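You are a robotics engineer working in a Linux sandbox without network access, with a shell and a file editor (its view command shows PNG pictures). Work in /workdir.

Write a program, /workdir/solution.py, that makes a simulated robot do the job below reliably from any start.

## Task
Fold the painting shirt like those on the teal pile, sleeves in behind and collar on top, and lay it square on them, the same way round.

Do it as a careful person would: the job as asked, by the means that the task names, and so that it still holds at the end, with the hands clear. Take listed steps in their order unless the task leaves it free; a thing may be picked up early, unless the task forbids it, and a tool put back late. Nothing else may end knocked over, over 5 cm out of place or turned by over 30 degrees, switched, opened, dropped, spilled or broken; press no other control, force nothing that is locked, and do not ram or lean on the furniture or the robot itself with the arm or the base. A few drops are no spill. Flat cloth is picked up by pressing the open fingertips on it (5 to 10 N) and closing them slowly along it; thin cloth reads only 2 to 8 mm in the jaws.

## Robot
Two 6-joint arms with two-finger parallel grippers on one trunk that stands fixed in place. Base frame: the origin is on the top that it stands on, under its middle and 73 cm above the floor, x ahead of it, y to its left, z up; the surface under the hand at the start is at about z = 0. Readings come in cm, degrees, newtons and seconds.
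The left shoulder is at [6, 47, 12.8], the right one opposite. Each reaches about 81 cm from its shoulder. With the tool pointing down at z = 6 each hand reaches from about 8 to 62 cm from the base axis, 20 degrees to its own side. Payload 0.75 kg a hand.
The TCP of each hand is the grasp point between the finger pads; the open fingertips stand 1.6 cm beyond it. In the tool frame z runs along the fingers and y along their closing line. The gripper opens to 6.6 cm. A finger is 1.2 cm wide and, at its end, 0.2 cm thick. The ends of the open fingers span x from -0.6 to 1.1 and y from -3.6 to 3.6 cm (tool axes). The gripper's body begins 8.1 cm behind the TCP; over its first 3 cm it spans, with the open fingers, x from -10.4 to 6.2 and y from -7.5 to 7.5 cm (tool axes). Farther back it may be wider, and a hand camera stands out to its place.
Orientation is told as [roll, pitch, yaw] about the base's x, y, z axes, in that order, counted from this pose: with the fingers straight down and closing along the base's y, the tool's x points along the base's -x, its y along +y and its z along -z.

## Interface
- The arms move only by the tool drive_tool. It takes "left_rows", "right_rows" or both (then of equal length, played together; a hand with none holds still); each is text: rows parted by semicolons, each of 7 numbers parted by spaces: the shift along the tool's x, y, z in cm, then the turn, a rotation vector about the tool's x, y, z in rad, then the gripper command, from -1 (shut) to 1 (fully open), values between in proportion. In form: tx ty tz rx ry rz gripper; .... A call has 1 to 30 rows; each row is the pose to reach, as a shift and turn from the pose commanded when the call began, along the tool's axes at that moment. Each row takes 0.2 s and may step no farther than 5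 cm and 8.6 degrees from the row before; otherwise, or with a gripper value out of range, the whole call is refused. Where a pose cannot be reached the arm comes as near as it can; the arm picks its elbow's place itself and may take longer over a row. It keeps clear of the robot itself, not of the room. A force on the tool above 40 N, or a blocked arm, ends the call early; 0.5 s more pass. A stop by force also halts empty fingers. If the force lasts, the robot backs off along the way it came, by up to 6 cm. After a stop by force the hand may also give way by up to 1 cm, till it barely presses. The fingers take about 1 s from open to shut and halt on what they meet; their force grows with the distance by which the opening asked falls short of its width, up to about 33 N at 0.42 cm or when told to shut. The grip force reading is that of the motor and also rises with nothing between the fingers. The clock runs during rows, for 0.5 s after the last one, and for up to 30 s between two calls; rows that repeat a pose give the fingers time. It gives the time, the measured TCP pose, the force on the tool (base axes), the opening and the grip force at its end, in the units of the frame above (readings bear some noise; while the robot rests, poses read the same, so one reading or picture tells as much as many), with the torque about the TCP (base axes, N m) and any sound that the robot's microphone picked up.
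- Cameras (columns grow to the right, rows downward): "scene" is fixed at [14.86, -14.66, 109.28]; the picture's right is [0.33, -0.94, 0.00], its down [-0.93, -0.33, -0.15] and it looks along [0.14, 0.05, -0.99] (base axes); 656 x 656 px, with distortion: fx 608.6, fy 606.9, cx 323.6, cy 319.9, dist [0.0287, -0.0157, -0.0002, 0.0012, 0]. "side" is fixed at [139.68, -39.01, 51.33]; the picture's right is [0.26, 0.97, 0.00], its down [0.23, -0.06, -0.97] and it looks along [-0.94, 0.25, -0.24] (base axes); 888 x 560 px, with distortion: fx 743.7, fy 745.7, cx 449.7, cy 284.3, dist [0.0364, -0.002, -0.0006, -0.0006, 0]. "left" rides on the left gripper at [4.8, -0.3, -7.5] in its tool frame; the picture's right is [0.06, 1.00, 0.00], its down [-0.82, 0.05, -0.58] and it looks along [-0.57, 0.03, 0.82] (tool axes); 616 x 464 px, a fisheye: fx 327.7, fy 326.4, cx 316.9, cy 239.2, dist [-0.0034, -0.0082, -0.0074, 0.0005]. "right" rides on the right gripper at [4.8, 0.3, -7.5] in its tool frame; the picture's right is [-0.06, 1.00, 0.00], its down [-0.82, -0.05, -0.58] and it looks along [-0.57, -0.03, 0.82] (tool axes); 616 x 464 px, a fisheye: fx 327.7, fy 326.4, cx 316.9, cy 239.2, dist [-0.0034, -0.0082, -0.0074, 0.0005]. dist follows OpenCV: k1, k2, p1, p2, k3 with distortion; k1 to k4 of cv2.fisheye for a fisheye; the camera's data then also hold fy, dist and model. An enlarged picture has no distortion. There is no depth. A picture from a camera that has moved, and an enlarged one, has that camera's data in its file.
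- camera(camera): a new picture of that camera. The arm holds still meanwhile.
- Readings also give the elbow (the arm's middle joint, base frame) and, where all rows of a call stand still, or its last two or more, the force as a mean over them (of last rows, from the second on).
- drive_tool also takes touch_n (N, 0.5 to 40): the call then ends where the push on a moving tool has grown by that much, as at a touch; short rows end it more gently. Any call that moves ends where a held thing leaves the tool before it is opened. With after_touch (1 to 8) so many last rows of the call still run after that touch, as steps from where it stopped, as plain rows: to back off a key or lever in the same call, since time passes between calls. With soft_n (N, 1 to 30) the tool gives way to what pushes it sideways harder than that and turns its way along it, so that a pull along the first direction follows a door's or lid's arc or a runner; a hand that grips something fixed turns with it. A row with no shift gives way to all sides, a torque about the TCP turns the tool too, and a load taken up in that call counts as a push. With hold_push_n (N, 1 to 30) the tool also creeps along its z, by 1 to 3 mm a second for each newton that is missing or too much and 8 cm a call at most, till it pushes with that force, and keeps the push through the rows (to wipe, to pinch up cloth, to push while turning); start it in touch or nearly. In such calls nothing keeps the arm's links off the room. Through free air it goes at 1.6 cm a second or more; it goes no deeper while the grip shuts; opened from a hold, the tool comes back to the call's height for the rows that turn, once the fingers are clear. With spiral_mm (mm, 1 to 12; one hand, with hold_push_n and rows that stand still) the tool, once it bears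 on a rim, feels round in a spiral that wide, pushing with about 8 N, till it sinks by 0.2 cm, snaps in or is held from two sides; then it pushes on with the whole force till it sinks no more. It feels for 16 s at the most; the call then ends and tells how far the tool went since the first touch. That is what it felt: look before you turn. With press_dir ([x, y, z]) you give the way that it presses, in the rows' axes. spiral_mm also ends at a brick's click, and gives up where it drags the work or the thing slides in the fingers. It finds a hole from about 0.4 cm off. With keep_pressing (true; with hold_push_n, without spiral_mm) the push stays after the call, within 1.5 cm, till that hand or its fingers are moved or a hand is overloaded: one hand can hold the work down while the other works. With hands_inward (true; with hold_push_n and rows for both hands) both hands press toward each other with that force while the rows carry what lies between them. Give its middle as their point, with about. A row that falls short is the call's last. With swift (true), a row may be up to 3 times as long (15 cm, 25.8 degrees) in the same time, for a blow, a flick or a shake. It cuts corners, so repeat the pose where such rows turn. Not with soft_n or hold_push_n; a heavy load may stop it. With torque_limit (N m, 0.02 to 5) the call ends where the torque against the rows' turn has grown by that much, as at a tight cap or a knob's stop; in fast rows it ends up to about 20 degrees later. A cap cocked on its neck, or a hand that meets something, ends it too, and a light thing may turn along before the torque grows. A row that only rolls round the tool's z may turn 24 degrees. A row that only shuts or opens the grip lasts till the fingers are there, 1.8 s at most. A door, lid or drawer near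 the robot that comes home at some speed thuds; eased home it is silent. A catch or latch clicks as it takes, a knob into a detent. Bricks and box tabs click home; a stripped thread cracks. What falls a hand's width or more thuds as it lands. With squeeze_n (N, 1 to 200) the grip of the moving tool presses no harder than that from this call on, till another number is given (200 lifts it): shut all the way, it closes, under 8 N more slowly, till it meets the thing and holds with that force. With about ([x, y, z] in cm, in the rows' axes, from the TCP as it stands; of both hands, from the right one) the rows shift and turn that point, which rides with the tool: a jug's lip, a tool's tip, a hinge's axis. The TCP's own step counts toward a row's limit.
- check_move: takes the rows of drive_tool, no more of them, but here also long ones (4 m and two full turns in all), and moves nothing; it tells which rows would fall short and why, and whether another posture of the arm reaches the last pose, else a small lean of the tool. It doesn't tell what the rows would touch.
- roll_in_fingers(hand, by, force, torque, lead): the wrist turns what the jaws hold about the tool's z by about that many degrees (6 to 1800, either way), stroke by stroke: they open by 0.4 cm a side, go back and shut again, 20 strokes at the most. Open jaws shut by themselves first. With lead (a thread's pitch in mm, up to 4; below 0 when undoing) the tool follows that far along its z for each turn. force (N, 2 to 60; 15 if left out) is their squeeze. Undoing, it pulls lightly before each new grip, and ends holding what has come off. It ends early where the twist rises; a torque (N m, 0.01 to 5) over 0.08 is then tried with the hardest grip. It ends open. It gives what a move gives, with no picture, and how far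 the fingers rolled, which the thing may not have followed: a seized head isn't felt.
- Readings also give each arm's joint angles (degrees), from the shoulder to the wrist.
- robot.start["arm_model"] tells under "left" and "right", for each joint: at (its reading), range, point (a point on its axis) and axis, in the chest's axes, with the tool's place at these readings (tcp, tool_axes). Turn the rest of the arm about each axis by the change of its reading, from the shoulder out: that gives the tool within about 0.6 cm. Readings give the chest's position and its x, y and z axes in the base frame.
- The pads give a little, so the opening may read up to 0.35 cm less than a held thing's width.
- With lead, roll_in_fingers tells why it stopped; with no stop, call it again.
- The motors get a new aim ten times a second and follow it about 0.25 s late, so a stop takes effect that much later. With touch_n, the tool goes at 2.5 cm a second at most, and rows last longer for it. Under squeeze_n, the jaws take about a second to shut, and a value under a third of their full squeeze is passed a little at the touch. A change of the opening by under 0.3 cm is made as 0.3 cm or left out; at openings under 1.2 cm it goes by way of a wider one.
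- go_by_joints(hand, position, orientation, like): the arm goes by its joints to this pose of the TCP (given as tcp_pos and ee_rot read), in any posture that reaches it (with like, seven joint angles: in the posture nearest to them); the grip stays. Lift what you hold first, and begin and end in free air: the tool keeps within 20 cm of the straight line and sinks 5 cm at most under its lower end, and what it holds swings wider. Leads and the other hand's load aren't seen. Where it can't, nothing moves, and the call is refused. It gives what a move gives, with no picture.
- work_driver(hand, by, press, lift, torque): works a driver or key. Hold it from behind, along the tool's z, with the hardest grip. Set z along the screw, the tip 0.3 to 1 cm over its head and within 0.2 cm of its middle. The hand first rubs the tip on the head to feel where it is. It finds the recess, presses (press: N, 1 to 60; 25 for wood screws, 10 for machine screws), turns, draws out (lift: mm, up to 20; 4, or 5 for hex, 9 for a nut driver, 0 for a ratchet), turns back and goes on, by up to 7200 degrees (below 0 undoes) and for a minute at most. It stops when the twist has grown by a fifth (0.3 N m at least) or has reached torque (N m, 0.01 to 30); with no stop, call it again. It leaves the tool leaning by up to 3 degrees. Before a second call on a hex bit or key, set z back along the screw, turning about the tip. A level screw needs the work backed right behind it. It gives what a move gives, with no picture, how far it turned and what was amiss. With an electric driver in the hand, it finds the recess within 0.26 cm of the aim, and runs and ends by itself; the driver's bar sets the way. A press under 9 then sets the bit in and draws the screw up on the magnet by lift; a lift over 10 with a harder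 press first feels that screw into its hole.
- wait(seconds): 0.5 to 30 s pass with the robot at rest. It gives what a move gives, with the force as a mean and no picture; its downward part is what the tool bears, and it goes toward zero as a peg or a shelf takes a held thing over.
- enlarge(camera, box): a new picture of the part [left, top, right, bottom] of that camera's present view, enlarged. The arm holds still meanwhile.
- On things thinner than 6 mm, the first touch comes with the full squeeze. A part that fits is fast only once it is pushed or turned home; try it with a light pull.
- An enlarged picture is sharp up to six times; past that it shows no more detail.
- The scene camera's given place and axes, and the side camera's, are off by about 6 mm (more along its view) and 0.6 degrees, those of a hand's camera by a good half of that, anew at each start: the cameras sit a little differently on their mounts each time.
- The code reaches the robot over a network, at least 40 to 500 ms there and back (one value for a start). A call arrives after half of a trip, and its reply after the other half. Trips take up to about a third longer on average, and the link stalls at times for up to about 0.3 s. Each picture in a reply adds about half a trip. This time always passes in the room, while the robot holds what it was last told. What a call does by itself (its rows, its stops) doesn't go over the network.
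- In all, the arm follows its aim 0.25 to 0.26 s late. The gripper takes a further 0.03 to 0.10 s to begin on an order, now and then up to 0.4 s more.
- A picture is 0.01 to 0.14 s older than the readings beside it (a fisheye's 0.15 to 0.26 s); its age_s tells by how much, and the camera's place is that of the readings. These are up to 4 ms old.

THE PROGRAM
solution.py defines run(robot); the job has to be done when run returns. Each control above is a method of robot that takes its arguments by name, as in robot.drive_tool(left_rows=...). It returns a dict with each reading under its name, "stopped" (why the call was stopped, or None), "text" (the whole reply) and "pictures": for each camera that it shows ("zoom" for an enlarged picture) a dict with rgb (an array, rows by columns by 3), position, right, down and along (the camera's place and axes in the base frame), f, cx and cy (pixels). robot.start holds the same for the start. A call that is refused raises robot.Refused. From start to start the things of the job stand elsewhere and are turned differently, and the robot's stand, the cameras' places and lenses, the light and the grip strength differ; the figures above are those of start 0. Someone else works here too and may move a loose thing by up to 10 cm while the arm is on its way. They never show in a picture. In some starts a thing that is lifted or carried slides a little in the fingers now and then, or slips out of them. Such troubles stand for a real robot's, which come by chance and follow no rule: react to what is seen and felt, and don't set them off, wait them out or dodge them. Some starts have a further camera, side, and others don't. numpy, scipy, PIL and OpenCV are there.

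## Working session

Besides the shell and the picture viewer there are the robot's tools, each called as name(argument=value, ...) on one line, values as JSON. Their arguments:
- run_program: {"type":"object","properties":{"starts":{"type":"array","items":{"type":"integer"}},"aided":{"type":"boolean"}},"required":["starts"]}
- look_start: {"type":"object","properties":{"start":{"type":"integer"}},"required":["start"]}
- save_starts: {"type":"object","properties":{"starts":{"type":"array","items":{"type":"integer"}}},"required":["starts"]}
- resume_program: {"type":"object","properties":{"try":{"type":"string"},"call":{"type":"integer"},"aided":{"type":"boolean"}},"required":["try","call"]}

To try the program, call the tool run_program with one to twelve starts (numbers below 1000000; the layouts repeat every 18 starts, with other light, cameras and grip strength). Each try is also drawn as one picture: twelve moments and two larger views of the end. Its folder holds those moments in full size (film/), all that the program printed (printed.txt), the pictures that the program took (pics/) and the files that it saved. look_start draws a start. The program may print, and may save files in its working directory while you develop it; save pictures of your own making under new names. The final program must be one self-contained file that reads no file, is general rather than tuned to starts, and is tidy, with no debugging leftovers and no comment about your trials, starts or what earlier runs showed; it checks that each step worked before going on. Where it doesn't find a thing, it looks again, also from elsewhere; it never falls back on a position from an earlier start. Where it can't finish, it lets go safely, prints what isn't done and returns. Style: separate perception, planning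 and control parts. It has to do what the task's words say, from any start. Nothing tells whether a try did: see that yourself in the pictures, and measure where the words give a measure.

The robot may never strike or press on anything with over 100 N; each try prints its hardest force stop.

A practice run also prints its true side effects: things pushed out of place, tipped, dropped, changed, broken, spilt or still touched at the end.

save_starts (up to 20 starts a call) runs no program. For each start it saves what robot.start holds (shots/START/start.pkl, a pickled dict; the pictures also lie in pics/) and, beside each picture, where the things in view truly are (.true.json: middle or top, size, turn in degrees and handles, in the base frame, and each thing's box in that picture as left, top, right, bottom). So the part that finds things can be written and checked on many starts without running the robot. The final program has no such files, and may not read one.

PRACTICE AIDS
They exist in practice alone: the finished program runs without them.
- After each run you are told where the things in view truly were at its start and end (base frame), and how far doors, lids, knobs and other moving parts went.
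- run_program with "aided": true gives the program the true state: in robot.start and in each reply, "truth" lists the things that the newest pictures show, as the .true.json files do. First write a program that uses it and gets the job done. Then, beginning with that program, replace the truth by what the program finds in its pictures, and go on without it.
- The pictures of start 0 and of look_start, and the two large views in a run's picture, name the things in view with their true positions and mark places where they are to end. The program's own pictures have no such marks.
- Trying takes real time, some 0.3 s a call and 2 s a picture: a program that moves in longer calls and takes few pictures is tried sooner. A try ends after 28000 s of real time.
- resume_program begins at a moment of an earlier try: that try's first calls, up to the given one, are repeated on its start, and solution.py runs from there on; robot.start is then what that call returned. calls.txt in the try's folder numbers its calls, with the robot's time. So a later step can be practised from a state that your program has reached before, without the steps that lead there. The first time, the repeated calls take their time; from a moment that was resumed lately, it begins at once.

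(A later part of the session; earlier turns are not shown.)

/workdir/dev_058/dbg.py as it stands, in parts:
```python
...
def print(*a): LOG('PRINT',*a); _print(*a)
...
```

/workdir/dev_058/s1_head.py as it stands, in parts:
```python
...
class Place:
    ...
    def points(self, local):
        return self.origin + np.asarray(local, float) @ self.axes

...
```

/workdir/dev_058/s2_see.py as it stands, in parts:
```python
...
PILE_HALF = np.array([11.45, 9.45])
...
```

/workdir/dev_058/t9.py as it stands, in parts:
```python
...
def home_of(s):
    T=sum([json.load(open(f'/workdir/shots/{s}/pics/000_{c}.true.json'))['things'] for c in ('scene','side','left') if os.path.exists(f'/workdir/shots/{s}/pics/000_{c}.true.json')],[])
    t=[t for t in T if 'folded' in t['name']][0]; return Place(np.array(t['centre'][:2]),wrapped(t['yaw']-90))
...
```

```bash
cd /workdir; sed -n 1,330p dev/s2_see.py
```

```text
# ---------------------------------------------------------------------------
# Perception: pictures and top views
# ---------------------------------------------------------------------------

CELL = 0.25
MAST_FOOT = 5.4
CORNER = np.array([-8.0, -50.0])
GRID = CORNER + CELL * np.stack(np.meshgrid(np.arange(296), np.arange(496), indexing="ij"), axis=-1)


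def lifted(points, z):
    points = np.asarray(points, float)
    return np.concatenate([points, np.full(points.shape[:-1] + (1,), z)], axis=-1)


def project(camera, points):
    """The column and row at which each point shows; far outside the picture if it doesn't."""
    offset = np.asarray(points, float) - camera["position"]
    x, y, z = (offset @ np.asarray(camera[axis], float) for axis in ("right", "down", "along"))
    k = camera.get("dist")
    if camera.get("model") == "fisheye":
        radius = np.hypot(x, y) + 1e-9
        angle = np.arctan2(radius, z)
        scale = angle * np.polyval([k[3], k[2], k[1], k[0], 1.0], angle ** 2) / radius
        u, v, shown = x * scale, y * scale, angle < 1.0
    else:
        u, v = x / np.maximum(z, 1.0), y / np.maximum(z, 1.0)
        square = u * u + v * v
        shown = (z > 1.0) & (square < 2.0)
        if k is not None:
            scale = np.polyval([k[4], k[1], k[0], 1.0], square)
            u, v = (u * scale + 2 * k[2] * u * v + k[3] * (square + 2 * u * u),
                    v * scale + 2 * k[3] * u * v + k[2] * (square + 2 * v * v))
    pixels = np.stack([camera["f"] * u + camera["cx"], camera.get("fy", camera["f"]) * v + camera["cy"]], axis=-1)
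    return np.where(shown[..., None], pixels, -1e4)


def in_picture(camera, pixels, margin=2.0):
    """Which pixels lie in the picture and, for a hand's camera, beside or between its open fingers."""
    rows, columns = camera["rgb"].shape[:2]
    shown = np.all((pixels > margin) & (pixels < np.array([columns, rows]) - 1.0 - margin), axis=-1)
    if camera.get("model") == "fisheye":
        aside, below = np.abs(pixels[..., 0] - camera["cx"]), pixels[..., 1] - camera["cy"]
        shown &= (below + margin < np.clip(0.4 * aside - 104.0, -74.0, -15.0)) | (aside + margin < 58.0 + 0.16 * below)
    return shown


def at_pixels(image, pixels):
    return ndimage.map_coordinates(image, [pixels[..., 1], pixels[..., 0]], order=1, mode="nearest")


def adjusted(camera, error):
    """The camera shifted by error[:3] and turned by error[3:] (degrees)."""
    turn = turn_matrix(np.radians(error[3:]))
    return {**camera, "position": np.asarray(camera["position"], float) + error[:3],
            **{axis: turn @ np.asarray(camera[axis], float) for axis in ("right", "down", "along")}}


def colours(camera):
    """How much greener, bluer and brighter than the wooden top each pixel is, as logarithms."""
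    logs = np.log(cv2.GaussianBlur(np.asarray(camera["rgb"], np.float32), (0, 0), 0.8) + 2.0)
    pixels = project(camera, lifted(GRID[40:220:2, 20:420:2], 0.0))
    columns, rows = pixels[in_picture(camera, pixels)].astype(int).T
    table = logs[rows, columns] if len(rows) > 200 else logs.reshape(-1, 3)
    wood = table[(table[:, 0] > table[:, 2] + 0.2) & (table[:, 1] > table[:, 2] + 0.05)]
    logs = logs - np.median(wood if len(wood) > 50 else table, axis=0)
    return logs[..., 1] - logs[..., 0], logs[..., 2] - logs[..., 0], logs.mean(axis=-1)


def disc(radius):
    size = 2 * int(round(radius / CELL)) + 1
    return cv2.getStructuringElement(cv2.MORPH_ELLIPSE, (size, size))


def grown(mask, by):
    """The mask with its edge moved out by so many cm, or in if by is negative."""
    operation = cv2.dilate if by > 0 else cv2.erode
    return operation(mask.astype(np.uint8), disc(abs(by))) > 0


def signed_distance(mask):
    """The distance to the mask's edge in cells, negative inside."""
    return np.where(mask, 0.5 - ndimage.distance_transform_edt(mask), ndimage.distance_transform_edt(~mask) - 0.5)


def sample(field, points):
    cells = (np.asarray(points, float) - CORNER) / CELL
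    return ndimage.map_coordinates(np.asarray(field, np.float32), np.moveaxis(cells, -1, 0), order=1, mode="nearest")


def outline(mask, smoothing=0.3):
    """The mask's edge as evenly spaced points, counterclockwise."""
    contours, _ = cv2.findContours(mask.astype(np.uint8), cv2.RETR_EXTERNAL, cv2.CHAIN_APPROX_NONE)
    points = CORNER + CELL * max(contours, key=len)[:, 0, ::-1]
    points = ndimage.gaussian_filter1d(points, smoothing / CELL, axis=0, mode="wrap")
    following = np.roll(points, -1, axis=0)
    if np.sum(points[:, 0] * following[:, 1] - points[:, 1] * following[:, 0]) < 0:
        points = points[::-1]
    points = np.vstack([points, points[:1]])
    walked = np.concatenate([[0.0], np.cumsum(np.linalg.norm(np.diff(points, axis=0), axis=1))])
    return np.column_stack([np.interp(np.arange(0.0, walked[-1], CELL), walked, points[:, k]) for k in (0, 1)])


@dataclass
class TopView:
    """The table as seen from straight above, true to scale at one height."""
    cloth: np.ndarray
    seen: np.ndarray
    petals: np.ndarray
    shade: np.ndarray

    @classmethod
    def of(cls, camera, z):
        pixels = project(camera, lifted(GRID, z))
        shown = in_picture(camera, pixels)
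        green, blue, bright = (at_pixels(channel, pixels) for channel in colours(camera))
        purple = grown(grown(shown & (green < -0.2) & (blue > 0.1) & (bright > -1.6), -0.25), 0.25)
        white = shown & (green < 0.32) & (blue > 0.3) & (bright > -0.1) & grown(purple, 3.5)
        flower = purple | white
        cloth = (shown & (green > 0.32) & (blue > 0.4)) | flower
        cloth |= grown(grown(cloth, 0.5), -0.5) & grown(flower, 1.0)
        holes, count = ndimage.label(~cloth)
        cloth |= (np.bincount(holes.ravel()) * CELL ** 2 < 12.0)[holes]
        robot = grown(grown(~cloth & (bright < -0.55) & (blue > 0.08), -0.5), 0.75)
        return cls(cloth, shown & (cloth | ~robot), purple.astype(float) - white, bright)

    def filled_in(self, other):
        gaps = ~grown(self.seen, -0.5) & other.seen
        return TopView(*(np.where(gaps, getattr(other, name), getattr(self, name))
                         for name in ("cloth", "seen", "petals", "shade")))

    def shirt(self, pile=None):
        """The largest stretch of cloth that isn't the pile, or None."""
        cloth = self.cloth if pile is None else self.cloth & (outside(pile, PILE_HALF, GRID) > 2.2)
        pieces, count = ndimage.label(grown(grown(cloth, -0.25), 0.25))
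        areas = np.bincount(pieces.ravel(), minlength=2)[1:] * CELL ** 2
        return pieces == 1 + np.argmax(areas) if areas.max() > 60.0 else None

    def cut_off(self, mask):
        """The points at which the mask runs out of sight."""
        return GRID[mask & grown(~self.seen & (np.linalg.norm(GRID, axis=-1) > 9.0), 0.5)]


def matched(camera, view, z):
    """The hand camera turned so that it shows the cloth's edge where the view has it."""
    edge = GRID[view.cloth & ~grown(view.cloth, -0.25) & grown(view.seen, -1.0)]
    points = lifted(edge, z)
    points = points[in_picture(camera, project(camera, points), 12.0)]
    if len(points) < 60:
        return camera
    green, blue, _ = colours(camera)
    distance = signed_distance(ndimage.binary_fill_holes((green > 0.32) & (blue > 0.4)))

    def misfit(error):
        off = at_pixels(distance, project(adjusted(camera, error), points)) / 3.0 + 0.3
        return np.concatenate([np.arcsinh(off) / np.sqrt(1.0 + np.abs(off) / 4.0) * np.sqrt(60.0 / len(points)),
                               error[:3] / 0.4, error[3:] / 2.5])

    guesses = [np.array([0.0, 0.0, 0.0, x, y, 0.0]) for x, y in ((0, 0), (3, 3), (3, -3), (-3, 3), (-3, -3))]
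    fits = [optimize.least_squares(misfit, guess, max_nfev=30,
                                   jac=lambda error: optimize.approx_fprime(error, misfit, 0.05))
            for guess in guesses]
    return adjusted(camera, min(fits, key=lambda fit: fit.cost).x)


def edge_shift(camera, mask, around, z, reach=3.5):
    """By how much the cloth under the fingers, as the hand's camera shows it, lies off the mask."""
    steps = CELL * np.arange(-28, 29)
    near = np.stack(np.meshgrid(steps, steps, indexing="ij"), axis=-1)
    pixels = project(camera, lifted(around + near, z))
    green, blue, bright = (at_pixels(channel, pixels) for channel in colours(camera))
    table = (np.abs(green) < 0.16) & (blue < 0.25) & (bright > -0.8)
    shown = (((green > 0.32) & (blue > 0.4)).astype(float) - table) * in_picture(camera, pixels)
    shown *= np.exp(-np.sum(near ** 2, axis=-1) / 40.0) * CELL ** 2
    steps = CELL * np.arange(-28 - int(reach / CELL), 29 + int(reach / CELL))
    wide = np.stack(np.meshgrid(steps, steps, indexing="ij"), axis=-1)
    known = np.tanh(-CELL * sample(signed_distance(mask), around + wide) / 0.3)
    score = cv2.matchTemplate(known.astype(np.float32), shown.astype(np.float32), cv2.TM_CCORR)
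    shifts = -wide[28:-28, 28:-28]
    best = np.argmax(score - 0.3 * np.sum(shifts ** 2, axis=-1))
    return shifts.reshape(-1, 2)[best]


def mounting_error(camera):
    """How the scene camera truly sits, as far as the grey, round foot of the mast at the origin tells."""
    steps = np.arange(-4.0, 4.01, 0.1)
    middles = np.stack(np.meshgrid(steps, steps), axis=-1).reshape(-1, 1, 2)
    rim, grey = direction(np.arange(-100.0, 101.0, 5.0)).T, np.clip(colours(camera)[1], 0.0, 0.4)
    inner, outer = (project(camera, lifted(middles + (MAST_FOOT + off) * rim, 0.5)) for off in (-0.3, 0.3))
    contrast = np.mean((at_pixels(grey, inner) - at_pixels(grey, outer)) * in_picture(camera, outer), axis=1)
    if contrast.max() < 0.12:
        return np.zeros(6)
    pixel = project(camera, at_height(middles[np.argmax(contrast), 0], 0.5))

    def misfit(error):
        return np.append(project(adjusted(camera, error), [0.0, 0.0, 0.5]) - pixel, error / [0.5, 0.5, 0.8, 0.5, 0.5, 0.5])

    return optimize.least_squares(misfit, np.zeros(6)).x


# ---------------------------------------------------------------------------
# Perception: the pile and the shirt
# ---------------------------------------------------------------------------

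PILE_HALF = np.array([11.45, 9.45])
PILE_TOP = 4.2
STACK_TOP = 6.2
PILE_FLOWER = 6.1
FLOWER_MARGIN = 6.2

# Half the outline of the open shirt: down from the collar's tips, and out from its middle line.
HALF_SHIRT = np.array([(1.3, 0.0), (1.2, 2.3), (0.75, 4.3), (0.0, 5.3), (0.7, 5.9), (3.3, 13.9), (5.0, 18.0),
                       (10.5, 24.7), (18.9, 18.9), (16.8, 15.9), (42.9, 15.5)])
WHOLE_SHIRT = np.vstack([HALF_SHIRT[::-1], HALF_SHIRT[1:] * [1, -1]])
CUFF, HEM = HALF_SHIRT[7], HALF_SHIRT[-1]
FOLD_LINE = 9.2
MOST_TUCKED = 9.5
NEAREST_EDGE = 46.5


def outside(place, half, points):
    """How far points lie outside a rectangle with the given half sizes."""
    return np.linalg.norm(np.maximum(np.abs(place.local(points)) - half, 0.0), axis=-1)


def find_flowers(view):
    """Each flower print as (clearness, place), best first; the heading is only known up to quarter turns."""
    x, y = np.meshgrid(*[CELL * np.arange(-22, 23)] * 2, indexing="ij")
    ring = (np.hypot(x, y) > 1.5) & (np.hypot(x, y) < 4.8)
    wave = ring * np.exp(4j * np.arctan2(y, x)) / ring.sum()
    response = cv2.filter2D(view.petals, -1, wave.real) + 1j * cv2.filter2D(view.petals, -1, wave.imag)
    clearness = np.abs(response)
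    flowers = []
    for cell in np.argwhere((clearness > 0.12) & (clearness == ndimage.maximum_filter(clearness, 33))):
        peak = (np.linalg.norm(GRID - GRID[tuple(cell)], axis=-1) < 1.5) * np.maximum(
            clearness - 0.8 * clearness[tuple(cell)], 0.0)
        middle = np.tensordot(peak, GRID, 2) / peak.sum()
        flowers.append((clearness[tuple(cell)], Place(middle, np.degrees(np.angle(response[tuple(cell)])) / 4)))
    return sorted(flowers, key=lambda flower: -flower[0])


def find_stack(view, near=None):
    """The middle and heading of a folded shirt with its flower up, if given within reach of near; or None."""
    inner = np.array([(x, y) for x in np.linspace(-10, 10, 11) for y in np.linspace(-8, 8, 9)])
    best, best_score = None, 0.85
    for clearness, flower in find_flowers(view):
        for quarter in range(4):
            heading = wrapped(flower.heading + 90.0 * quarter)
            place = Place(flower.origin - PILE_FLOWER * direction(heading), heading)
            if near is not None and (place.differs(near)[0] > 16.0 or place.differs(near)[1] > 45.0):
                continue
            seen = sample(view.seen, place.points(inner))
            score = (sample(view.cloth, place.points(inner)) @ seen) / max(seen.sum(), 30.0) + 0.3 * clearness
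            if score > best_score:
                best, best_score = place, score
    return best


def whole_flower(view, place):
    return sample(view.seen, place.points([(PILE_FLOWER + x, y) for x in (-3, 3) for y in (-3, 3)])).min() > 0.5


def pile_moved(view, pile):
    """Whether the view shows bare table where the pile was, or a stretch of cloth that is neither pile nor shirt."""
    footprint = (outside(pile, PILE_HALF - 3.0, GRID) == 0.0) & view.seen
    shirt = view.shirt(pile)
    stray = view.cloth & (outside(pile, PILE_HALF, GRID) > 3.5) & (True if shirt is None else ~grown(shirt, 1.0))
    return area(footprint & ~view.cloth) > 15.0 or area(grown(stray, -0.5)) > 20.0


def resampled(line, distances):
    walked = np.concatenate([[0.0], np.cumsum(np.linalg.norm(np.diff(line, axis=0), axis=1))])
    return np.column_stack([np.interp(distances, walked, line[:, k]) for k in (0, 1)])


@dataclass
class Neckline:
    """The collar on the cloth's outline; the place's heading points from it into the shirt."""
    place: Place
    misfit: float
    edge: np.ndarray

    def shoulder(self, side, along):
        """The point so far along the edge from the collar's middle, and the way out of the cloth there."""
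        root = self.place.points(resampled(HALF_SHIRT, [8.0])[0] * [1, side])
        index = np.argmin(np.linalg.norm(self.edge - root, axis=1)) - int(round(side * (along - 8.0) / CELL))
        before, point, after = (self.edge[(index + step) % len(self.edge)] for step in (-7, 0, 7))
        return point, direction(bearing(after - before) - 90.0)

    def reach(self, side):
        """The farthest that the outline is still where the open shirt's shoulder is, and runs as that does."""
        for along in np.arange(17.0, 8.0, -0.5):
            point, out = self.shoulder(side, along)
            drop = side * wrapped(bearing(resampled(HALF_SHIRT, [along])[0] * [1, side]) - bearing(self.place.local(point)))
            if drop < 14.0 and abs(wrapped(bearing(out) - self.place.heading - 160.0 * side)) < 33.0:
                return along
        return 8.0


def find_neckline(mask, span=9.5):
    edge = outline(mask)
    steps = np.arange(-int(span / CELL), int(span / CELL) + 1)
    pieces = edge[(np.arange(len(edge))[:, None] + steps) % len(edge)] @ [1.0, 1j]
    best = None
    for stretch in (0.92, 1.0, 1.08):
        for depth in (1.0, 1.6):
            half = HALF_SHIRT[:7].copy()
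            half[:3, 0] *= depth
            model = resampled(half * stretch, np.abs(steps) * CELL) * np.column_stack([np.ones(len(steps)), -np.sign(steps)])
            model = ndimage.gaussian_filter1d(model, 0.3 / CELL, axis=0, mode="nearest") @ [1.0, 1j]
            weight = np.where(np.abs(steps) * CELL < 7.0, 1.0, 0.4)
            weight /= weight.sum()
            centred, middle = model - model @ weight, pieces @ weight
            turn = (pieces - middle[:, None]) @ (weight * np.conj(centred))
            turn /= np.abs(turn)
            misfit = np.sqrt(np.abs(pieces - middle[:, None] - turn[:, None] * centred) ** 2 @ weight)
            k = int(np.argmin(misfit))
            if best is None or misfit[k] < best.misfit:
                origin = middle[k] - turn[k] * (model @ weight)
                best = Neckline(Place(np.array([origin.real, origin.imag]), np.degrees(np.angle(turn[k]))),
                                misfit[k], edge)
    return best


def clean_shoulder(view, neckline, side):
    """How far from the collar's middle the shoulder runs straight, with no fold lying on it."""
    shade = ndimage.gaussian_filter(view.shade, 0.25 / CELL)
    strip = np.array([(-inward, aside) for inward in np.arange(0.9, 3.3, 0.25) for aside in np.arange(-1.0, 1.1, 0.25)])
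```

```bash
cd /workdir; sed -n 330,620p dev/s2_see.py; cat dev/dbg.py; cat dev/t9.py
```

```text
    strip = np.array([(-inward, aside) for inward in np.arange(0.9, 3.3, 0.25) for aside in np.arange(-1.0, 1.1, 0.25)])
    _, first = neckline.shoulder(side, 8.5)
    for along in np.arange(8.0, 17.1, 0.5):
        point, out = neckline.shoulder(side, along + 0.5)
        creased = np.ptp(sample(shade, Place(point, bearing(out)).points(strip))) > 0.45
        if creased or out @ first < np.cos(np.radians(24.0)):
            return along - 0.5
    return 17.0


def outer_tips(mask, way):
    """The points that stick out of the cloth as (point, way out), first those far from its middle and that way."""
    edge, middle = outline(mask, 0.5), GRID[mask].mean(axis=0)
    reach = np.linalg.norm(edge - middle, axis=1)
    peaks = np.flatnonzero(reach == ndimage.maximum_filter1d(reach, int(5.0 / CELL), mode="wrap"))
    peaks = sorted(peaks, key=lambda k: -reach[k] - (edge[k] - middle) @ way)
    return [(edge[k], unit(edge[k] - middle)) for k in peaks]


def edge_along(mask, start, way, limit=40.0):
    """How far from start the cloth ends in the given direction."""
    steps = np.arange(0.0, limit, 0.1)
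    inside = np.flatnonzero(sample(mask, start + np.outer(steps, way)) > 0.4)
    return steps[inside[-1]] if len(inside) else 0.0


def polygon_mask(points):
    cells = np.round(16 * (np.asarray(points) - CORNER) / CELL).astype(np.int32)[:, ::-1]
    return cv2.fillPoly(np.zeros(GRID.shape[:2], np.uint8), [np.ascontiguousarray(cells)], 1, shift=4) > 0


def area(mask):
    return mask.sum() * CELL ** 2


@dataclass
class Spread:
    """A shirt lying lengthwise; the place's origin is between the collar's tips and its heading toward the hem."""
    place: Place
    mask: np.ndarray

    def side(self, side, ahead):
        """How far out from the middle line the cloth reaches."""
        return edge_along(self.mask, self.place.point(ahead), direction(self.place.heading + 90.0 * side), 30.0)

    def top(self, left):
        return 12.0 - edge_along(self.mask, self.place.point(12.0, left), direction(self.place.heading + 180.0), 18.0)

    def hem(self, left):
        return 25.0 + edge_along(self.mask, self.place.point(25.0, left), direction(self.place.heading), 25.0)

    def length(self):
        return np.median([self.hem(left) for left in range(-6, 7)])

    def cuff(self, side):
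        """The sleeve's upper outer corner, in the shirt's own axes."""
        edge = self.place.local(outline(self.mask))
        return edge[np.argmax(edge @ [-0.2, side] - 100.0 * (edge[:, 0] > 24.0))]

    def tucked(self, side):
        """How much of the sleeve's length doesn't show."""
        return CUFF[1] - side * self.cuff(side)[1]


def fit_shirt(view, mask, headings, folded=()):
    """Where the shirt's outline, without the sides that are folded in, fits the mask best."""
    distance, visible = CELL * signed_distance(mask), grown(view.seen, -1.0)
    model = resampled(np.vstack([WHOLE_SHIRT, WHOLE_SHIRT[:1]]), np.arange(0.0, 172.0, 1.0))
    for side in folded:
        model = model[side * model[:, 1] < FOLD_LINE - 2.0]
    weight = np.where(np.abs(model[:, 1]) > 16.5, 0.2, np.where(model[:, 0] > 42.0, 0.4, 1.0))
    middle, own_middle = GRID[mask].mean(axis=0), np.array([21.0, -3.6 * sum(folded)])

    def misfit(guess):
        place = Place(guess[:2], guess[2])
        points = place.points(model)
        return np.append(weight * sample(distance, points) * (0.2 + 0.8 * sample(visible, points)),
                         np.maximum(np.linalg.norm(place.points(own_middle) - middle) - 5.0, 0.0) * np.ones(30))

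    fits = [optimize.least_squares(misfit, [*Place(middle, heading).points(-own_middle), heading], loss="soft_l1",
                                   f_scale=0.5, x_scale=[1.0, 1.0, 3.0], max_nfev=30,
                                   jac=lambda guess: optimize.approx_fprime(guess, misfit, 0.1))
            for heading in headings]
    best = min(fits, key=lambda fit: fit.cost).x
    return Spread(Place(best[:2], wrapped(best[2])), mask)


def find_spread(view, mask, neckline, laid):
    """The shirt, if it lies at full length; laid tells that its collar is known to be toward the robot."""
    if area(mask) > 1000.0:
        spread = fit_shirt(view, mask, (-15.0, 15.0) if laid else np.arange(0.0, 360.0, 60.0))
        if area(mask & polygon_mask(spread.place.points(WHOLE_SHIRT))) > 0.85 * area(mask):
            return spread
    if laid or neckline.misfit < 0.3:
        spread = fit_strip(Spread(neckline.place if neckline.misfit < 0.3 else
                                  Place(np.array([GRID[mask][:, 0].min(), GRID[mask][:, 1].mean()]), 0.0), mask))
        if spread.hem(0.0) > 33.0 and spread.top(0.0) < 4.0:
            return spread
    return None


def wrinkled(view, spread, first, last):
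    """The area of the body, between these distances from the collar, on which light and shade show folds."""
    body = polygon_mask(spread.place.points([(first, -12.0), (first, 12.0), (last, 12.0), (last, -12.0)]))
    ridges = ndimage.gaussian_filter(view.shade, 0.35 / CELL) - ndimage.gaussian_filter(view.shade, 1.2 / CELL)
    return area(body & grown(spread.mask, -2.5) & (np.abs(ridges) > 0.05))


def open_faults(view, spread):
    """What keeps the shirt from lying open, as shares of what can be put up with; the cuffs may be tucked under."""
    whole = polygon_mask(spread.place.points(WHOLE_SHIRT))
    ahead, out = np.moveaxis(spread.place.local(GRID), -1, 0)
    hem = max(np.median([spread.hem(left) for left in range(-12, 13, 2)]), HEM[0] - 3.5)
    missing = grown(whole, -1.0) & ~spread.mask & view.seen & (np.abs(out) < HEM[1]) & (ahead < hem - 1.0)
    return {"body": area(missing) / 12.0,
            "sleeves": max(map(spread.tucked, (1, -1))) / MOST_TUCKED,
            "collar": max(wrinkled(view, spread, 4.0, 14.0) / 22.0, spread.top(0.0) / 3.5),
            "wrinkles": wrinkled(view, spread, 14.0, 38.0) / 36.0,
            "beyond": area(spread.mask & ~grown(whole, 1.5)) / 30.0}


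def side_fold_faults(spread, side):
    rows = np.arange(5.0, 40.0, 1.0)
    edge = np.array([spread.side(side, row) for row in rows])
    slope, middle = np.polyfit(rows - 22.0, edge, 1)
    return {"off the line": abs(middle - FOLD_LINE) / 2.0, "askew": max(slope / 2.5, -slope / 4.5) * 42.0,
            "uneven": np.abs(edge - middle - slope * (rows - 22.0)).max() / 1.8}


def fit_strip(spread):
    """The shirt with its sides folded in, placed by its long edges and its collar."""
    rows = np.arange(6.0, 38.0, 1.0)
    middles = [(spread.side(1, row) - spread.side(-1, row)) / 2 for row in rows]
    slope, offset = np.polyfit(rows, middles, 1)
    strip = Spread(Place(spread.place.point(0.0, offset), spread.place.heading + np.degrees(np.arctan(slope))),
                   spread.mask)
    tips = np.mean([min(strip.top(side * out) for out in np.arange(3.0, 8.0, 0.25)) for side in (1, -1)])
    return Spread(Place(strip.place.point(tips), strip.place.heading), spread.mask)


def strip_faults(strip):
    sides = np.array([[strip.side(side, row) for row in np.arange(4.0, 40.0, 1.0)] for side in (1, -1)])
    width = np.median(sides.sum(axis=0))
    return {"width": abs(width + 0.4 - 2 * PILE_HALF[1]) / 2.2,
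            "bulge": (sides.max() - width / 2) / 1.8,
            "dent": (width / 2 - sides.min()) / 3.0,
            "length": max(strip.length() - HEM[0], min(HEM[0], NEAREST_EDGE - strip.place.origin[0]) - strip.length()) / 3.0}


@dataclass
class Box:
    """A rectangle that cloth fills, and by how much the outline departs from it."""
    place: Place
    half: np.ndarray
    sticking_out: float
    hollow: float


def fit_box(mask, guess):
    """The box, turned by about guess, that the mask fills; its rear end may be ragged."""
    edge, fits = outline(mask), []
    for heading in guess + np.arange(-20.0, 20.1, 1.0):
        local = Place(np.zeros(2), heading).local(edge)
        low, high = np.percentile(local, [[3, 12], [88, 88]], axis=0)[:, [0, 1], [0, 1]]
        beyond = np.max(np.maximum(low - local, local - high), axis=1)
        fits.append((np.mean(np.minimum(np.abs(beyond), 1.5)), heading, low, high, beyond))
    _, heading, low, high, beyond = min(fits, key=lambda fit: fit[0])
    place = Place(Place(np.zeros(2), heading).points((low + high) / 2), wrapped(heading))
    return Box(place, (high - low) / 2 + 0.1, beyond.max(), -beyond.min())


@dataclass
class Packet:
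    """The folded shirt; the place's origin is its middle and its heading points to the fold."""
    place: Place
    half: np.ndarray
    flower: Place
    faults: dict

    def moved_to(self, flower):
        """The same packet with its flower there, and turned by less than an eighth."""
        flower = Place(flower.origin, self.flower.heading + wrapped(flower.heading - self.flower.heading, 90.0))
        return Packet(self.place.moved_like(self.flower, flower), self.half, flower, self.faults)

    @property
    def margin(self):
        """How far its flower is from the fold."""
        return self.half[0] - self.place.local(self.flower.origin)[0]


def ridged(view, mask, box):
    """The area on top of a folded shirt, apart from its flower and collar, on which the shading shows ridges."""
    ahead, aside = np.moveaxis(box.place.local(GRID), -1, 0)
    ahead += box.half[0]
    plain = (grown(mask, -1.25) & ~grown(grown(view.petals != 0, 2.0), -1.25) & (ahead > 3.0)
             & (np.hypot(ahead / 8.5, aside / 6.8) > 1.0))
    fine, coarse = (ndimage.gaussian_filter(view.shade * plain, width / CELL)
                    / np.maximum(ndimage.gaussian_filter(1.0 * plain, width / CELL), 1e-3) for width in (0.3, 1.5))
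    return area(plain & (np.abs(fine - coarse) > 0.08))


def flower_on(view, mask):
    """The clearest flower on the cloth as (clearness, place), or None."""
    return next((found for found in find_flowers(view) if sample(mask, [found[1].origin])[0] > 0.5), None)


def fit_packet(view, mask):
    """The folded shirt with its faults, as shares of what can be put up with; None if its flower isn't on top."""
    found = flower_on(view, mask)
    if found is None:
        return None
    clearness, flower = found
    quarters = np.round((bearing(flower.origin - GRID[mask].mean(axis=0)) - flower.heading) / 90)
    box = fit_box(mask, flower.heading + 90.0 * quarters)
    ahead, aside = box.place.local(outline(mask)).T
    tips = np.mean([ahead[side * aside > 2.0].min(initial=0.0) for side in (1, -1)])
    half = np.array([(box.half[0] - tips) / 2, box.half[1]])
    place = Place(box.place.point(box.half[0] - half[0]), box.place.heading)
    return Packet(place, half, flower, {
        "length": abs(half[0] - PILE_HALF[0]) / 1.2, "width": abs(half[1] - PILE_HALF[1]) / 1.2,
        "sticking out": box.sticking_out / 1.5, "hollow": box.hollow / 3.5,
        "fold": abs(half[0] - place.local(flower.origin)[0] - FLOWER_MARGIN) / 2.2,
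        "off the middle": abs(place.local(flower.origin)[1]) / 2.0,
        "ridges": ridged(view, mask, box) / 27.0, "creased flower": 0.33 / clearness})


def footprint(mask, eye, top):
    """The ground that an upright thing covers, from a mask that is true to scale at its top but takes in its sides."""
    return mask & (sample(mask, eye[:2] + (GRID - eye[:2]) * (1.0 - (top - 0.5) / eye[2])) > 0.5)


def followed(packet, view, pile):
    """The packet where its flower now is: that one trails the pile's own, if it doesn't hide it."""
    flowers = [flower for _, flower in find_flowers(view) if outside(pile, PILE_HALF, flower.origin) < 25.0]
    return packet.moved_to(min(flowers, key=lambda flower: pile.local(flower.origin)[0])) if flowers else None


def flower_miss(view, expected):
    """The way from the flower that lies near the expected point to this point; none if there is no such flower."""
    misses = (expected - flower.origin for _, flower in find_flowers(view))
    return next((miss for miss in misses if np.linalg.norm(miss) < 3.5), np.zeros(2))


def stack_faults(view, mask, packet):
    """What is amiss with the pile and the packet on it, seen as one."""
    stack = fit_packet(view, mask)
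    if stack is None:
        return {"no flower on top": np.inf}
    return {"short of the fold": (stack.margin - packet.margin) / 1.5, "sticking out": stack.faults["sticking out"] / 1.3,
            **{name: stack.faults[name] for name in ("length", "width", "ridges", "creased flower")}}


@dataclass
class Sprawl:
    """What can be told of a shirt that has yet to be opened out; spread and neckline may be None."""
    mask: np.ndarray
    spread: Spread
    neckline: Neckline
    reaches: dict
    face_up: bool
    faults: dict

    @property
    def lengthwise(self):
        """Whether it lies at full length before the robot, collar first."""
        place = self.spread and self.spread.place
        return place is not None and abs(place.heading) < 25.0 and place.origin[0] < 18.0 and abs(place.origin[1]) < 14.0


def survey(view, mask, laid, collar=None):
    """What the view tells; collar is where that has just been set down, if it has."""
    neckline, flower = find_neckline(mask), flower_on(view, mask)
    if collar is not None and (neckline.misfit > 0.3 or neckline.place.differs(collar)[0] > 6.0):
        neckline = Neckline(collar, 0.0, neckline.edge)
    spread, face_up = find_spread(view, mask, neckline, laid), flower is not None and flower[0] > 0.22
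    if spread is not None:
        if neckline.misfit > 0.28 or neckline.place.differs(spread.place)[0] > 6.0:
            neckline = Neckline(spread.place, 0.0, neckline.edge)
        return Sprawl(mask, spread, neckline, {side: neckline.reach(side) for side in (1, -1)}, face_up,
                      open_faults(view, spread))
    packet = fit_packet(view, mask) if face_up and area(mask) < 500.0 else None
    if packet is not None and packet.faults["hollow"] < 1.3 and packet.faults["width"] < 2.0:
        neckline = Neckline(Place(packet.place.point(-packet.half[0]), packet.place.heading), 0.0, neckline.edge)
        return Sprawl(mask, None, neckline, {1: 8.5, -1: 8.5}, face_up, {})
    if neckline.misfit > 0.3:
        return Sprawl(mask, None, None, {}, face_up, {})
    return Sprawl(mask, None, neckline, {side: clean_shoulder(view, neckline, side) for side in (1, -1)}, face_up, {})
# ---- dev only
import time, json, traceback, pickle
_LIMIT=3300; _T0 = time.time(); _S={'n':0,'im':None,'cams':[],'truth':{}}
def LOG(*a):
    with open('log.txt','a') as f: f.write(' '.join(map(str,a))+'\n')
def F(v,n=1): return str(np.round(np.asarray(v,float),n).tolist()).replace(' ','')
def FD(d): return ' '.join('%s %.2f'%kv for kv in d.items())
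def PL(p): return 'None' if p is None else F([*p.origin,p.heading])
def after(owner,name,fn,before=None):
    g=globals(); f=g[name] if owner is None else getattr(owner,name)
    def w(*a,**k):
        if before: before(*a,**k)
        r=f(*a,**k); fn(r,*a,**k); return r
    if owner is None: g[name]=w
    else: setattr(owner,name,w)
def _drive(t,self,steps,push=None,**o):
    LOG('    drive #%d t%.1f n%d'%(_S['n'],self.reading['time'],len(next(iter(steps.values())))),o.get('hold_push_n',push or ''),*['%s tip%s err%s F%s o%.2f'%(h[0],F(self.pose(h).tip),F(self.pose(h).position-s[-1][0].position),F(self.reading[h+'_contact_force'],0),self.opening(h)) for h,s in steps.items()],self.reading['stopped'] and (self.reading['stopped']+' '.join(F(self.reading[h+'_joint angles'],0) for h in HANDS)) or '',*[l for l in self.reading['text'].splitlines() if 'out of reach' in l])
after(Arms,'drive',_drive)
after(Arms,'go_by_joints',lambda r,s,h,p: s.reading['stopped'] and LOG('  GO stopped',h,F(p.tip),s.reading['stopped']))
def _ortho(cam,z):
    px=project(cam,lifted(GRID,z)); im=cv2.remap(np.ascontiguousarray(cam['rgb'][...,::-1]),px[...,0].astype('f4'),px[...,1].astype('f4'),cv2.INTER_LINEAR); im[~in_picture(cam,px)]=0; return im
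_of=TopView.of.__func__
def _of2(cls,cam,z):
    im=_ortho(cam,z)
    if cam.get('model')=='fisheye': g=_S['im'].sum(2)==0; _S['im'][g]=im[g]
    else: _S['im']=im; _S['name']='v%03d_%s.png'%(_S['n'],_S.get('step','')); _S['marks']=[]
    _save(); return _of(cls,cam,z)
TopView.of=classmethod(_of2)
def _save():
    im=cv2.resize(_S['im'],None,fx=2,fy=2)
    for P,c in _S['marks']:
        q=((np.atleast_2d(P)-CORNER)/CELL*2+0.5)[:,::-1].round().astype(np.int32)
        cv2.polylines(im,[q],False,c,1) if len(q)>1 else cv2.circle(im,tuple(int(v) for v in q[0]),2,c,-1)
    cv2.imwrite(_S['name'],im[::-1,::-1])
def MARK(P,c=(0,0,255)):
    if _S['im'] is not None: _S['marks'].append((np.asarray(P,float),c)); _save()
def RECT(p,h,c=(0,0,255)): MARK(p.points(h*np.array([[1,1],[1,-1],[-1,-1],[-1,1],[1,1]])),c)
def TP(): return [F([*t['centre'][:2],t['yaw']-90]) for k,t in sorted(_S['truth'].items()) if 'folded' in k]
def TS():
    t=_S['truth'].get('teal painting shirt'); return '' if not t else 'true mid%s corners%s neck%s top%s open%s'%(F(t['centre']),F(t['own_corners']),F(t['neck']),t['top_z'],t['lies_open'])
after(None,'mounting_error',lambda r,c: LOG('calib 1',F(r,2)))
after(None,'matched',lambda r,c,v,z: LOG('  wrist shift',F(r['position']-c['position']),'turn %.1f'%np.degrees(np.arccos(min(1,np.dot(unit(r['along']),unit(c['along'])))))))
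after(Eyes,'stack',lambda r,*a,**k: (LOG('stack',PL(r),'true',TP()),r and RECT(r,PILE_HALF)))
after(Eyes,'shirt',lambda r,*a,**k: LOG('look #%d area %.0f'%(_S['n'],area(r[1])),TS()))
after(None,'find_neckline',lambda r,*a,**k: LOG('neck',PL(r.place),'%.2f'%r.misfit))
def _shift(r,cam,mask,around,z):
    LOG('  shift',F(r,2)); st=np.arange(7,-7,-0.07); near=np.stack(np.meshgrid(st,st,indexing='ij'),-1); px=project(cam,lifted(around+near,z))
    im=cv2.remap(np.ascontiguousarray(cam['rgb'][...,::-1]),px[...,0].astype('f4'),px[...,1].astype('f4'),cv2.INTER_LINEAR); im[~in_picture(cam,px)]//=2
    for d,c in ((0*r,(255,0,0)),(r,(0,0,255))):
        m=(sample(mask,around+near-d)>0.5).astype('u1'); im[cv2.dilate(m,np.ones((2,2),'u1'))>m]=c
    cv2.imwrite('w%03d_%s.png'%(_S['n'],_S.get('step','')),im)
after(None,'edge_shift',_shift)
after(None,'open_faults',lambda r,v,s: LOG('OPEN',FD(r)))
after(None,'fit_shirt',lambda r,v,m,h,f=(): (LOG('FIT',PL(r.place),'cuffs',F([r.cuff(1),r.cuff(-1)])),MARK(r.place.points(WHOLE_SHIRT),(0,200,255))))
def _edges(s): return ' '.join(F([s.side(d,a) for a in (5,10,16,22,28,34,40)]) for d in (1,-1))
after(None,'side_fold_faults',lambda r,s,d: LOG('SIDE',FD(r),_edges(s)))
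after(None,'strip_faults',lambda r,s: (LOG('STRIP',PL(s.place),FD(r),_edges(s)),MARK(s.place.points([(0,0),(42.9,0)]))))
after(None,'fit_packet',lambda p,v,m: p and (LOG('PACKET',PL(p.place),F(2*p.half),'flower',F(p.place.local(p.flower.origin)),FD(p.faults)),RECT(p.place,p.half,(255,0,255))))
after(Arms,'sweep',lambda *a,**k: None,lambda s,h,p: LOG('  table',h,'?',F(p[0].tip),F(p[0].lean,0)))
after(None,'pile_moved',lambda r,v,p: r and LOG('PILE MOVED?'))
after(None,'find_spread',lambda r,*a: r and LOG('SPREAD',PL(r.place)))
after(None,'shoulder_pinches',lambda r,n,re: LOG('REACHES',re[1],re[-1]))
after(Folder,'held_place',lambda r,s,g,f: LOG('HELD',PL(r),'goal',PL(g),TS()))
_print=print
def print(*a): LOG('PRINT',*a); _print(*a)
after(None,'plan_pushes',lambda r,*a,**k: LOG('pushes',r and ' | '.join('%s w%d s%d l%.0f t%.0f c%.1f ->%s'%(p.pusher()[0][0]+str(int(p.pusher()[1])),wrapped(p.way-p.slant),p.slant,p.length,p.turn,p.contact,PL(p.place())) for p in r)))
after(Arms,'take_hold',lambda g,s,h,p,**k: LOG('  pinched','%s%s want%s lean%s o%.2f'%(h[0],F(g.tip),F(p.spot),F(p.pose.lean,0),s.opening(h))))
after(None,'fit_box',lambda r,m,g: (LOG('box',PL(r.place),F(2*r.half),'out %.1f'%r.sticking_out,TP()),RECT(r.place,r.half)))
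after(Arms,'pinch',lambda *a,**k: None,lambda s,p,*a,**k: [MARK([q.spot,q.spot+q.out*q.opening],(255,0,0)) for q in p.values()])
def _step(C,n):
    def b(s,*a,**k): _S['step']=n; LOG('==',n,'#%d t%.0f real %.0f'%(_S['n'],s.arms.reading['time'],time.time()-_T0))
    after(C,n,lambda *a,**k: None,b)
for _c,_ns in ((Bench,'let_go'),(Spreader,'run seek_collar reposition lay_out turn_round'),(Folder,'fold_side fold_in_half'),(Stacker,'turn_packet dock_pile lay_on_pile')):
    for _n in _ns.split(): _step(_c,_n)
def _mv(n):
    def b(s,*a,**k): _S['step']=n if _S.get('step')!='fold_side' else 'fold_side'; LOG('--',n,'#%d t%.0f'%(_S['n'],s.reading['time']))
    after(Arms,n,lambda *a,**k: None,b)
_mv('slide'); _mv('stroke')
after(None,'half_fold_paths',lambda r,s,g,d: LOG('DRAWN %.1f len %.1f'%(d,s.length()),TS()))
after(None,'remedies',lambda r,s: LOG('remedies',r,s.reaches))
after(None,'followed',lambda r,p,v,pile: r and (LOG('ONPILE',F([*pile.local(r.place.origin),wrapped(r.place.heading-pile.heading)]),REL(),TP()),RECT(r.place,r.half,(255,0,255)),RECT(pile,PILE_HALF)))
def REL():
    t=_S['truth'].get('teal painting shirt'); p=_S['truth'].get('folded teal shirtTrue')
    if not t or not p: return ''
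    P=Place(np.array(p['centre'][:2]),p['yaw']-90); L=lambda q: F(P.local(np.array(q)[...,:2]))
    return 'REL mid%s hem%s cuffs%s neck%s top%s'%(L(t['centre']),L(t['own_corners'][:2]),L(t['own_corners'][2:]),L(t['neck']),t['top_z'])
def _above(s,name):
    s.arms.park(); h='left' if s.pile.origin[1]>8 else 'right'; s.arms.go(h,viewing_pose(h,s.pile.origin)); s.arms.set_jaws([h],6.6); c=s.eyes.picture(h); s.arms.park(); 'side' in s.eyes.robot.start['pictures'] and s.eyes.picture('side')
    _S['im']=_ortho(c,6.0); _S['name']='v%03d_%s.png'%(_S['n'],name); _S['marks']=[]; _save(); LOG(name,REL())
def _ret(s):
    if s.home is not None: _S['step']='return_pile'; LOG('== return_pile #%d real %.0f'%(_S['n'],time.time()-_T0))
    if s.on_pile: _above(s.bench,'laid')
after(Stacker,'return_pile',lambda r,s: s.on_pile and LOG('FINAL',REL(),PL(s.bench.pile),'home',PL(s.home)),_ret)
class Spy:
    def __init__(s,r): s._r=r; s.start=r.start; s.Refused=r.Refused
    def __getattr__(s,k):
        f=getattr(s._r,k)
        def g(**kw):
            if time.time()-_T0>_LIMIT: raise KeyboardInterrupt
            try: r=f(**kw)
            except s.Refused as e: LOG('REFUSED',k,kw.get('hand'),F(kw.get('position',0)),e); raise
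            _S['n']+=1
            for t in r.get('truth') or []: _S['truth'][t['name']+(str(t['centre'][2]>2) if 'folded' in t['name'] else '')]=t
            return r
        return g
_run=run
def run(robot):
    robot=Spy(robot)
    try: experiment(robot) if 'experiment' in globals() else _run(robot)
    except BaseException as e:
        LOG(traceback.format_exc()); print('EXC',repr(e)[:200])
    LOG('END #%d real %.0f'%(_S['n'],time.time()-_T0))
_FP={0: [14.86, -14.66, 109.28], 1: [-0.96, -0.22, 110.61], 2: [11.9, 16.52, 116.32], 3: [-7.65, 8.43, 136.4], 4: [-2.18, 5.75, 107.18], 5: [-3.74, 10.3, 106.59], 6: [16.48, 12.44, 114.14], 7: [8.49, 17.46, 88.36], 8: [-5.85, 14.39, 105.68], 9: [-8.29, -11.41, 103.61], 10: [-0.38, 0.68, 113.34], 11: [6.02, 8.12, 89.16], 12: [-3.02, 6.51, 105.41], 13: [-4.51, 3.42, 109.61], 14: [-7.17, 11.01, 144.82], 15: [6.53, 20.49, 88.11], 16: [-4.22, 19.62, 105.92], 17: [14.99, -0.91, 113.63], 18: [-6.52, -11.62, 109.51], 19: [5.85, 1.25, 111.35], 20: [-6.79, 11.32, 109.6], 21: [12.23, -2.82, 108.97], 22: [-3.24, 24.18, 90.94], 23: [-9.41, -8.35, 102.65], 24: [-1.09, 4.05, 108.2], 25: [10.16, -11.18, 109.63], 26: [-13.09, 15.18, 106.98], 27: [-0.36, 12.17, 104.15], 28: [11.0, 1.35, 116.41], 29: [2.25, 9.89, 87.77], 30: [-12.63, 5.23, 141.08], 31: [1.98, 4.24, 103.42], 32: [4.19, 2.8, 107.59], 33: [-10.32, -9.83, 101.18], 34: [6.39, 25.15, 106.98], 35: [-7.84, -8.87, 115.68], 36: [6.52, -0.04, 107.82], 37: [-0.8, -4.09, 104.1]}
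def START(robot):
    p=np.array(robot.start['pictures']['scene']['position'])
    k=min(_FP,key=lambda k:np.linalg.norm(p-_FP[k])); return k if np.linalg.norm(p-_FP[k])<0.02 else -1
after(None,'flower_miss',lambda r,v,e: LOG('MISS',F(r),F([c for c,_ in find_flowers(v)],2),TP(),REL()))
from lib import *
import json,sys
H=np.array([11.,9.3])
def S(r): return r and ' | '.join('%s w%d s%d l%.0f t%.0f c%.1f'%(p.pusher()[0][0]+str(int(p.pusher()[1])),wrapped(p.way-p.slant),p.slant,p.length,p.turn,p.contact) for p in r)+str(np.round([*r[-1].place().origin,r[-1].place().heading]))
def home_of(s):
    T=sum([json.load(open(f'/workdir/shots/{s}/pics/000_{c}.true.json'))['things'] for c in ('scene','side','left') if os.path.exists(f'/workdir/shots/{s}/pics/000_{c}.true.json')],[])
    t=[t for t in T if 'folded' in t['name']][0]; return Place(np.array(t['centre'][:2]),wrapped(t['yaw']-90))
import os
def sim(pile,goals,arrived,b,cloth,rng):
    out=[]
    for k in range(10):
        if arrived(pile): return pile,out
        t=time.time(); r=plan_pushes(pile,goals,b,cloth)
        if r is None: return None,out+['NONE from '+str(np.round([*pile.origin,pile.heading]))]
        p=r[0].first_part(); out.append('%s w%d l%.0f t%.0f%s'%(p.pusher()[0][0]+str(int(p.pusher()[1])),wrapped(p.way-p.slant),p.length,p.turn,' (%.0fs)'%(time.time()-t) if time.time()-t>1.5 else ''))
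        q=Push(p.start,p.way-0.65*p.slant+rng.normal(0,3),p.length-rng.uniform(0,2),p.turn+rng.normal(0,3.5)).place(); pile=q
    return None,out
if __name__=='__main__':
  for s in range(18):
    rng=np.random.default_rng(s+int(sys.argv[1])); hd=30+rng.uniform(-7,7); pk=Packet(Place(np.array([15.3,-12.3])+rng.uniform(-1,1,2)*[1,2],hd),H,0,0)
    cloth=outline(polygon_mask(pk.place.points(H*[[1,1],[1,-1],[-1,-1],[-1,1]])))[::4]
    home=home_of(s); b=np.maximum([DOCK_FARTHEST,42],home.origin+1.5)
    d,o=sim(home,dock_goals(pk),lambda p:docked(p,pk),b,cloth,rng); o2=''
    if d is not None: e,o2=sim(Place(d.point(0.8),d.heading),goals_near(home),lambda p: np.all(np.less(p.differs(home),(3.0,15.0))),b,(),rng)
    print(s,np.round([*home.origin,home.heading]),' | '.join(o),d and np.round([*d.origin,d.heading]),'<<>>',' | '.join(o2))
```

```bash
cd /workdir/dev; cat lib.py; cat ed.py; cat > t21.py <<'E'
from t9 import *
SH=[(22,70),(22,68),(13,62),(20,63),(23,61),(23,61),(21.5,70),(20,61),(15,64),(22,68),(11,62),(19.5,63),(19,68),(20.5,66),(22,60),(21,60),(16,67),(19,64)]
for s in range(38):
    h=home_of(s); c=h.points(PILE_HALF*[[1,1],[1,-1],[-1,1],[-1,-1]])
    print(s,np.round([*h.origin,h.heading],1),'maxy %.1f'%c[:,1].max(),SH[s%18])
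E
python3 t21.py; cat ../shots/11/pics/000_side.true.json | head -c 2500
```

```text
import time,glob,sys,json,pickle
sys.path.insert(0,'/workdir/dev')
from geo import load; from mont import mont
exec(''.join(open(f).read() for f in sorted(glob.glob('/workdir/dev/s[0-9]_*.py'))))
def picture(cam,z,box=(0,56,-32,36),k=2):
    px=project(cam,lifted(GRID,z)).astype('f4'); im=cv2.remap(np.ascontiguousarray(cam['rgb'][...,::-1]),px[...,0],px[...,1],cv2.INTER_LINEAR); return im
class Draw:
    def __init__(s,im,box=(0,56,-32,36),k=1.5):
        s.b=box; s.k=k/CELL; i0,i1,j0,j1=[int((v-CORNER[n//2])/CELL) for n,v in enumerate(box)]
        s.im=cv2.resize(im[i0:i1,j0:j1][::-1,::-1],None,fx=k,fy=k)
    def p(s,q): return (int((s.b[3]-q[1]-CELL/2)*s.k),int((s.b[1]-q[0]-CELL/2)*s.k))
    def dot(s,q,c=(0,0,255),r=2): cv2.circle(s.im,s.p(q),r,c,-1)
    def line(s,P,c=(0,0,255),closed=False): cv2.polylines(s.im,[np.array([s.p(q) for q in P])],closed,c,1)
def sub(f,old,new,end=None):
    s=open(f).read()
    if end: old=s[s.index(old):s.index(end,s.index(old))]
    assert s.count(old)==1,(f,old,s.count(old))
    open(f,'w').write(s.replace(old,new))
def tail(f,start,new):
    s=open(f).read(); open(f,'w').write(s[:s.index(start)]+new)
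S1,S2,S3,S4,S5,DBG=['/workdir/dev/%s.py'%n for n in('s1_head','s2_see','s3_control','s4_plan','s5_job','dbg')]
0 [34.  47.7 14. ] maxy 59.6 (22, 70)
1 [30.8 48.1 -8. ] maxy 59.1 (22, 68)
2 [ 31.   43.1 -12. ] maxy 54.7 (13, 62)
3 [39.3 34.9 -6. ] maxy 45.5 (20, 63)
4 [31.  38.4 -2. ] maxy 48.2 (23, 61)
5 [ 28.5  34.7 -10. ] maxy 46.0 (23, 61)
6 [41.  52.1  9. ] maxy 63.2 (21.5, 70)
7 [32.5 35.8 -8. ] maxy 46.8 (20, 61)
8 [38.3 40.7  4. ] maxy 50.9 (15, 64)
9 [ 38.9  50.9 -24. ] maxy 64.2 (22, 68)
10 [32.5 46.   2. ] maxy 55.8 (11, 62)
11 [32.1 39.4 20. ] maxy 52.2 (19.5, 63)
12 [ 33.6  43.  -25. ] maxy 56.4 (19, 68)
13 [30.4 40.1 -8. ] maxy 51.1 (20.5, 66)
14 [34.8 39.1 14. ] maxy 51.0 (22, 60)
15 [ 34.2  38.3 -22. ] maxy 51.4 (21, 60)
16 [31.2 40.7  4. ] maxy 50.9 (16, 67)
17 [35.6 45.5 -1. ] maxy 55.1 (19, 64)
18 [34.  47.7 14. ] maxy 59.6 (22, 70)
19 [30.8 48.1 -8. ] maxy 59.1 (22, 68)
20 [ 31.   43.1 -12. ] maxy 54.7 (13, 62)
21 [39.3 34.9 -6. ] maxy 45.5 (20, 63)
22 [31.  38.4 -2. ] maxy 48.2 (23, 61)
23 [ 28.5  34.7 -10. ] maxy 46.0 (23, 61)
24 [41.  52.1  9. ] maxy 63.2 (21.5, 70)
25 [32.5 35.8 -8. ] maxy 46.8 (20, 61)
26 [38.3 40.7  4. ] maxy 50.9 (15, 64)
27 [ 38.9  50.9 -24. ] maxy 64.2 (22, 68)
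28 [32.5 46.   2. ] maxy 55.8 (11, 62)
29 [32.1 39.4 20. ] maxy 52.2 (19.5, 63)
30 [ 33.6  43.  -25. ] maxy 56.4 (19, 68)
31 [30.4 40.1 -8. ] maxy 51.1 (20.5, 66)
32 [34.8 39.1 14. ] maxy 51.0 (22, 60)
33 [ 34.2  38.3 -22. ] maxy 51.4 (21, 60)
34 [31.2 40.7  4. ] maxy 50.9 (16, 67)
35 [35.6 45.5 -1. ] maxy 55.1 (19, 64)
36 [34.  47.7 14. ] maxy 59.6 (22, 70)
37 [30.8 48.1 -8. ] maxy 59.1 (22, 68)
{"time_s": 0.0, "things": [{"name": "teal painting shirt", "centre": [23.2, 17.7, 3.2], "corners": [[31.7, 11.0, 0.2], [18.9, 29.1, 0.3], [14.7, 25.2, 0.4], [24.9, 5.1, 0.8]], "top_z": 11.1, "own_corners": [[15.4, 19.3, 0.1], [22.7, 18.2, 0.1], [25.5, 6.9, 0.1], [19.8, 26.6, 0.1]], "lies_open": 0.2, "neck": [30.8, 13.4, 0.5], "box": [312, 396, 556, 550]}, {"name": "folded teal shirt", "centre": [32.1, 39.4, 3.1], "size": [18.9, 22.9, 2.1], "yaw": 110.0, "tilt": 0, "foot_top_z": [2.1, 4.2], "box": [516, 507, 744, 569]}, {"name": "folded teal shirt", "centre": [31.2, 38.5, 1.0], "size": [18.9, 22.9, 2.1], "yaw": 107.0, "tilt": 0, "foot_top_z": [-0.2, 2.2], "box": [512, 529, 520, 568]}]}
```

```bash
cd /workdir; ls; ls tries 2>/dev/null | tail -30; cat dev/lg.sh; cat dev/lays.py | head -40
```

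```text
__pycache__
dev
dev_050
dev_052
dev_055
dev_057
dev_058
pics
runs
shots
solution.py
start0
#!/bin/bash
# lg.sh RUN from-pattern starts...
r=$1; p=$2; shift; shift
for s in "$@"; do echo "### $s"; sed -n "/$p/,\$p" /workdir/runs/${r}_start$s/log.txt | grep -v "drive #\|calib\|wrist shift\|^look\|^  File\|^    \|^Traceback\|^$" | sed 's/ real [0-9]*//' | cut -c1-${W:-170}; done
import sys,glob,re
for run in sys.argv[1:]:
  for d in sorted(glob.glob(f'/workdir/runs/{run}_start*'),key=lambda d:int(d.split('start')[1])):
    out=[];cl=[]
    for l in open(d+'/log.txt'):
        if l.startswith('== fold_side'): out.append('F')
        if l.startswith('== seek'): out.append('D')
        if l.startswith('== repos'): out.append('M')
        if l.startswith('== turn_r'): out.append('U')
        if l.startswith('-- slide'): out.append('S')
        if l.startswith('== let_go'): out.append('X')
        if l.startswith('REACHES'): cl=l.split()[1:]
        if l.startswith('FINAL'): out.append('OK')
        if l.startswith('-- stroke'): out.append('B')
        if l.startswith('== fold_in'): out.append('H')
        if l.startswith('== turn_p'): out.append('T')
        if l.startswith('== dock'): out.append('K')
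        if l.startswith('== lay_on'): out.append('P')
        if l.startswith('== return'): out.append('R')
        if l.startswith('PRINT'): out.append('<'+l.strip().split(': ',1)[-1][:60]+'>')
        if l.startswith('END'): out.append(l.strip())
        if len(cl)==2: out.append('L(%s,%s)'%tuple(c.replace('.0','') for c in cl)); cl=[]
        if l.startswith('OPEN'): out.append('['+' '.join('%.1f'%float(v) for v in re.findall(r'-?\d+\.\d+',l))+']')
    print(d.split('/')[-1][:3],d.split('start')[1],' '.join(out))
```

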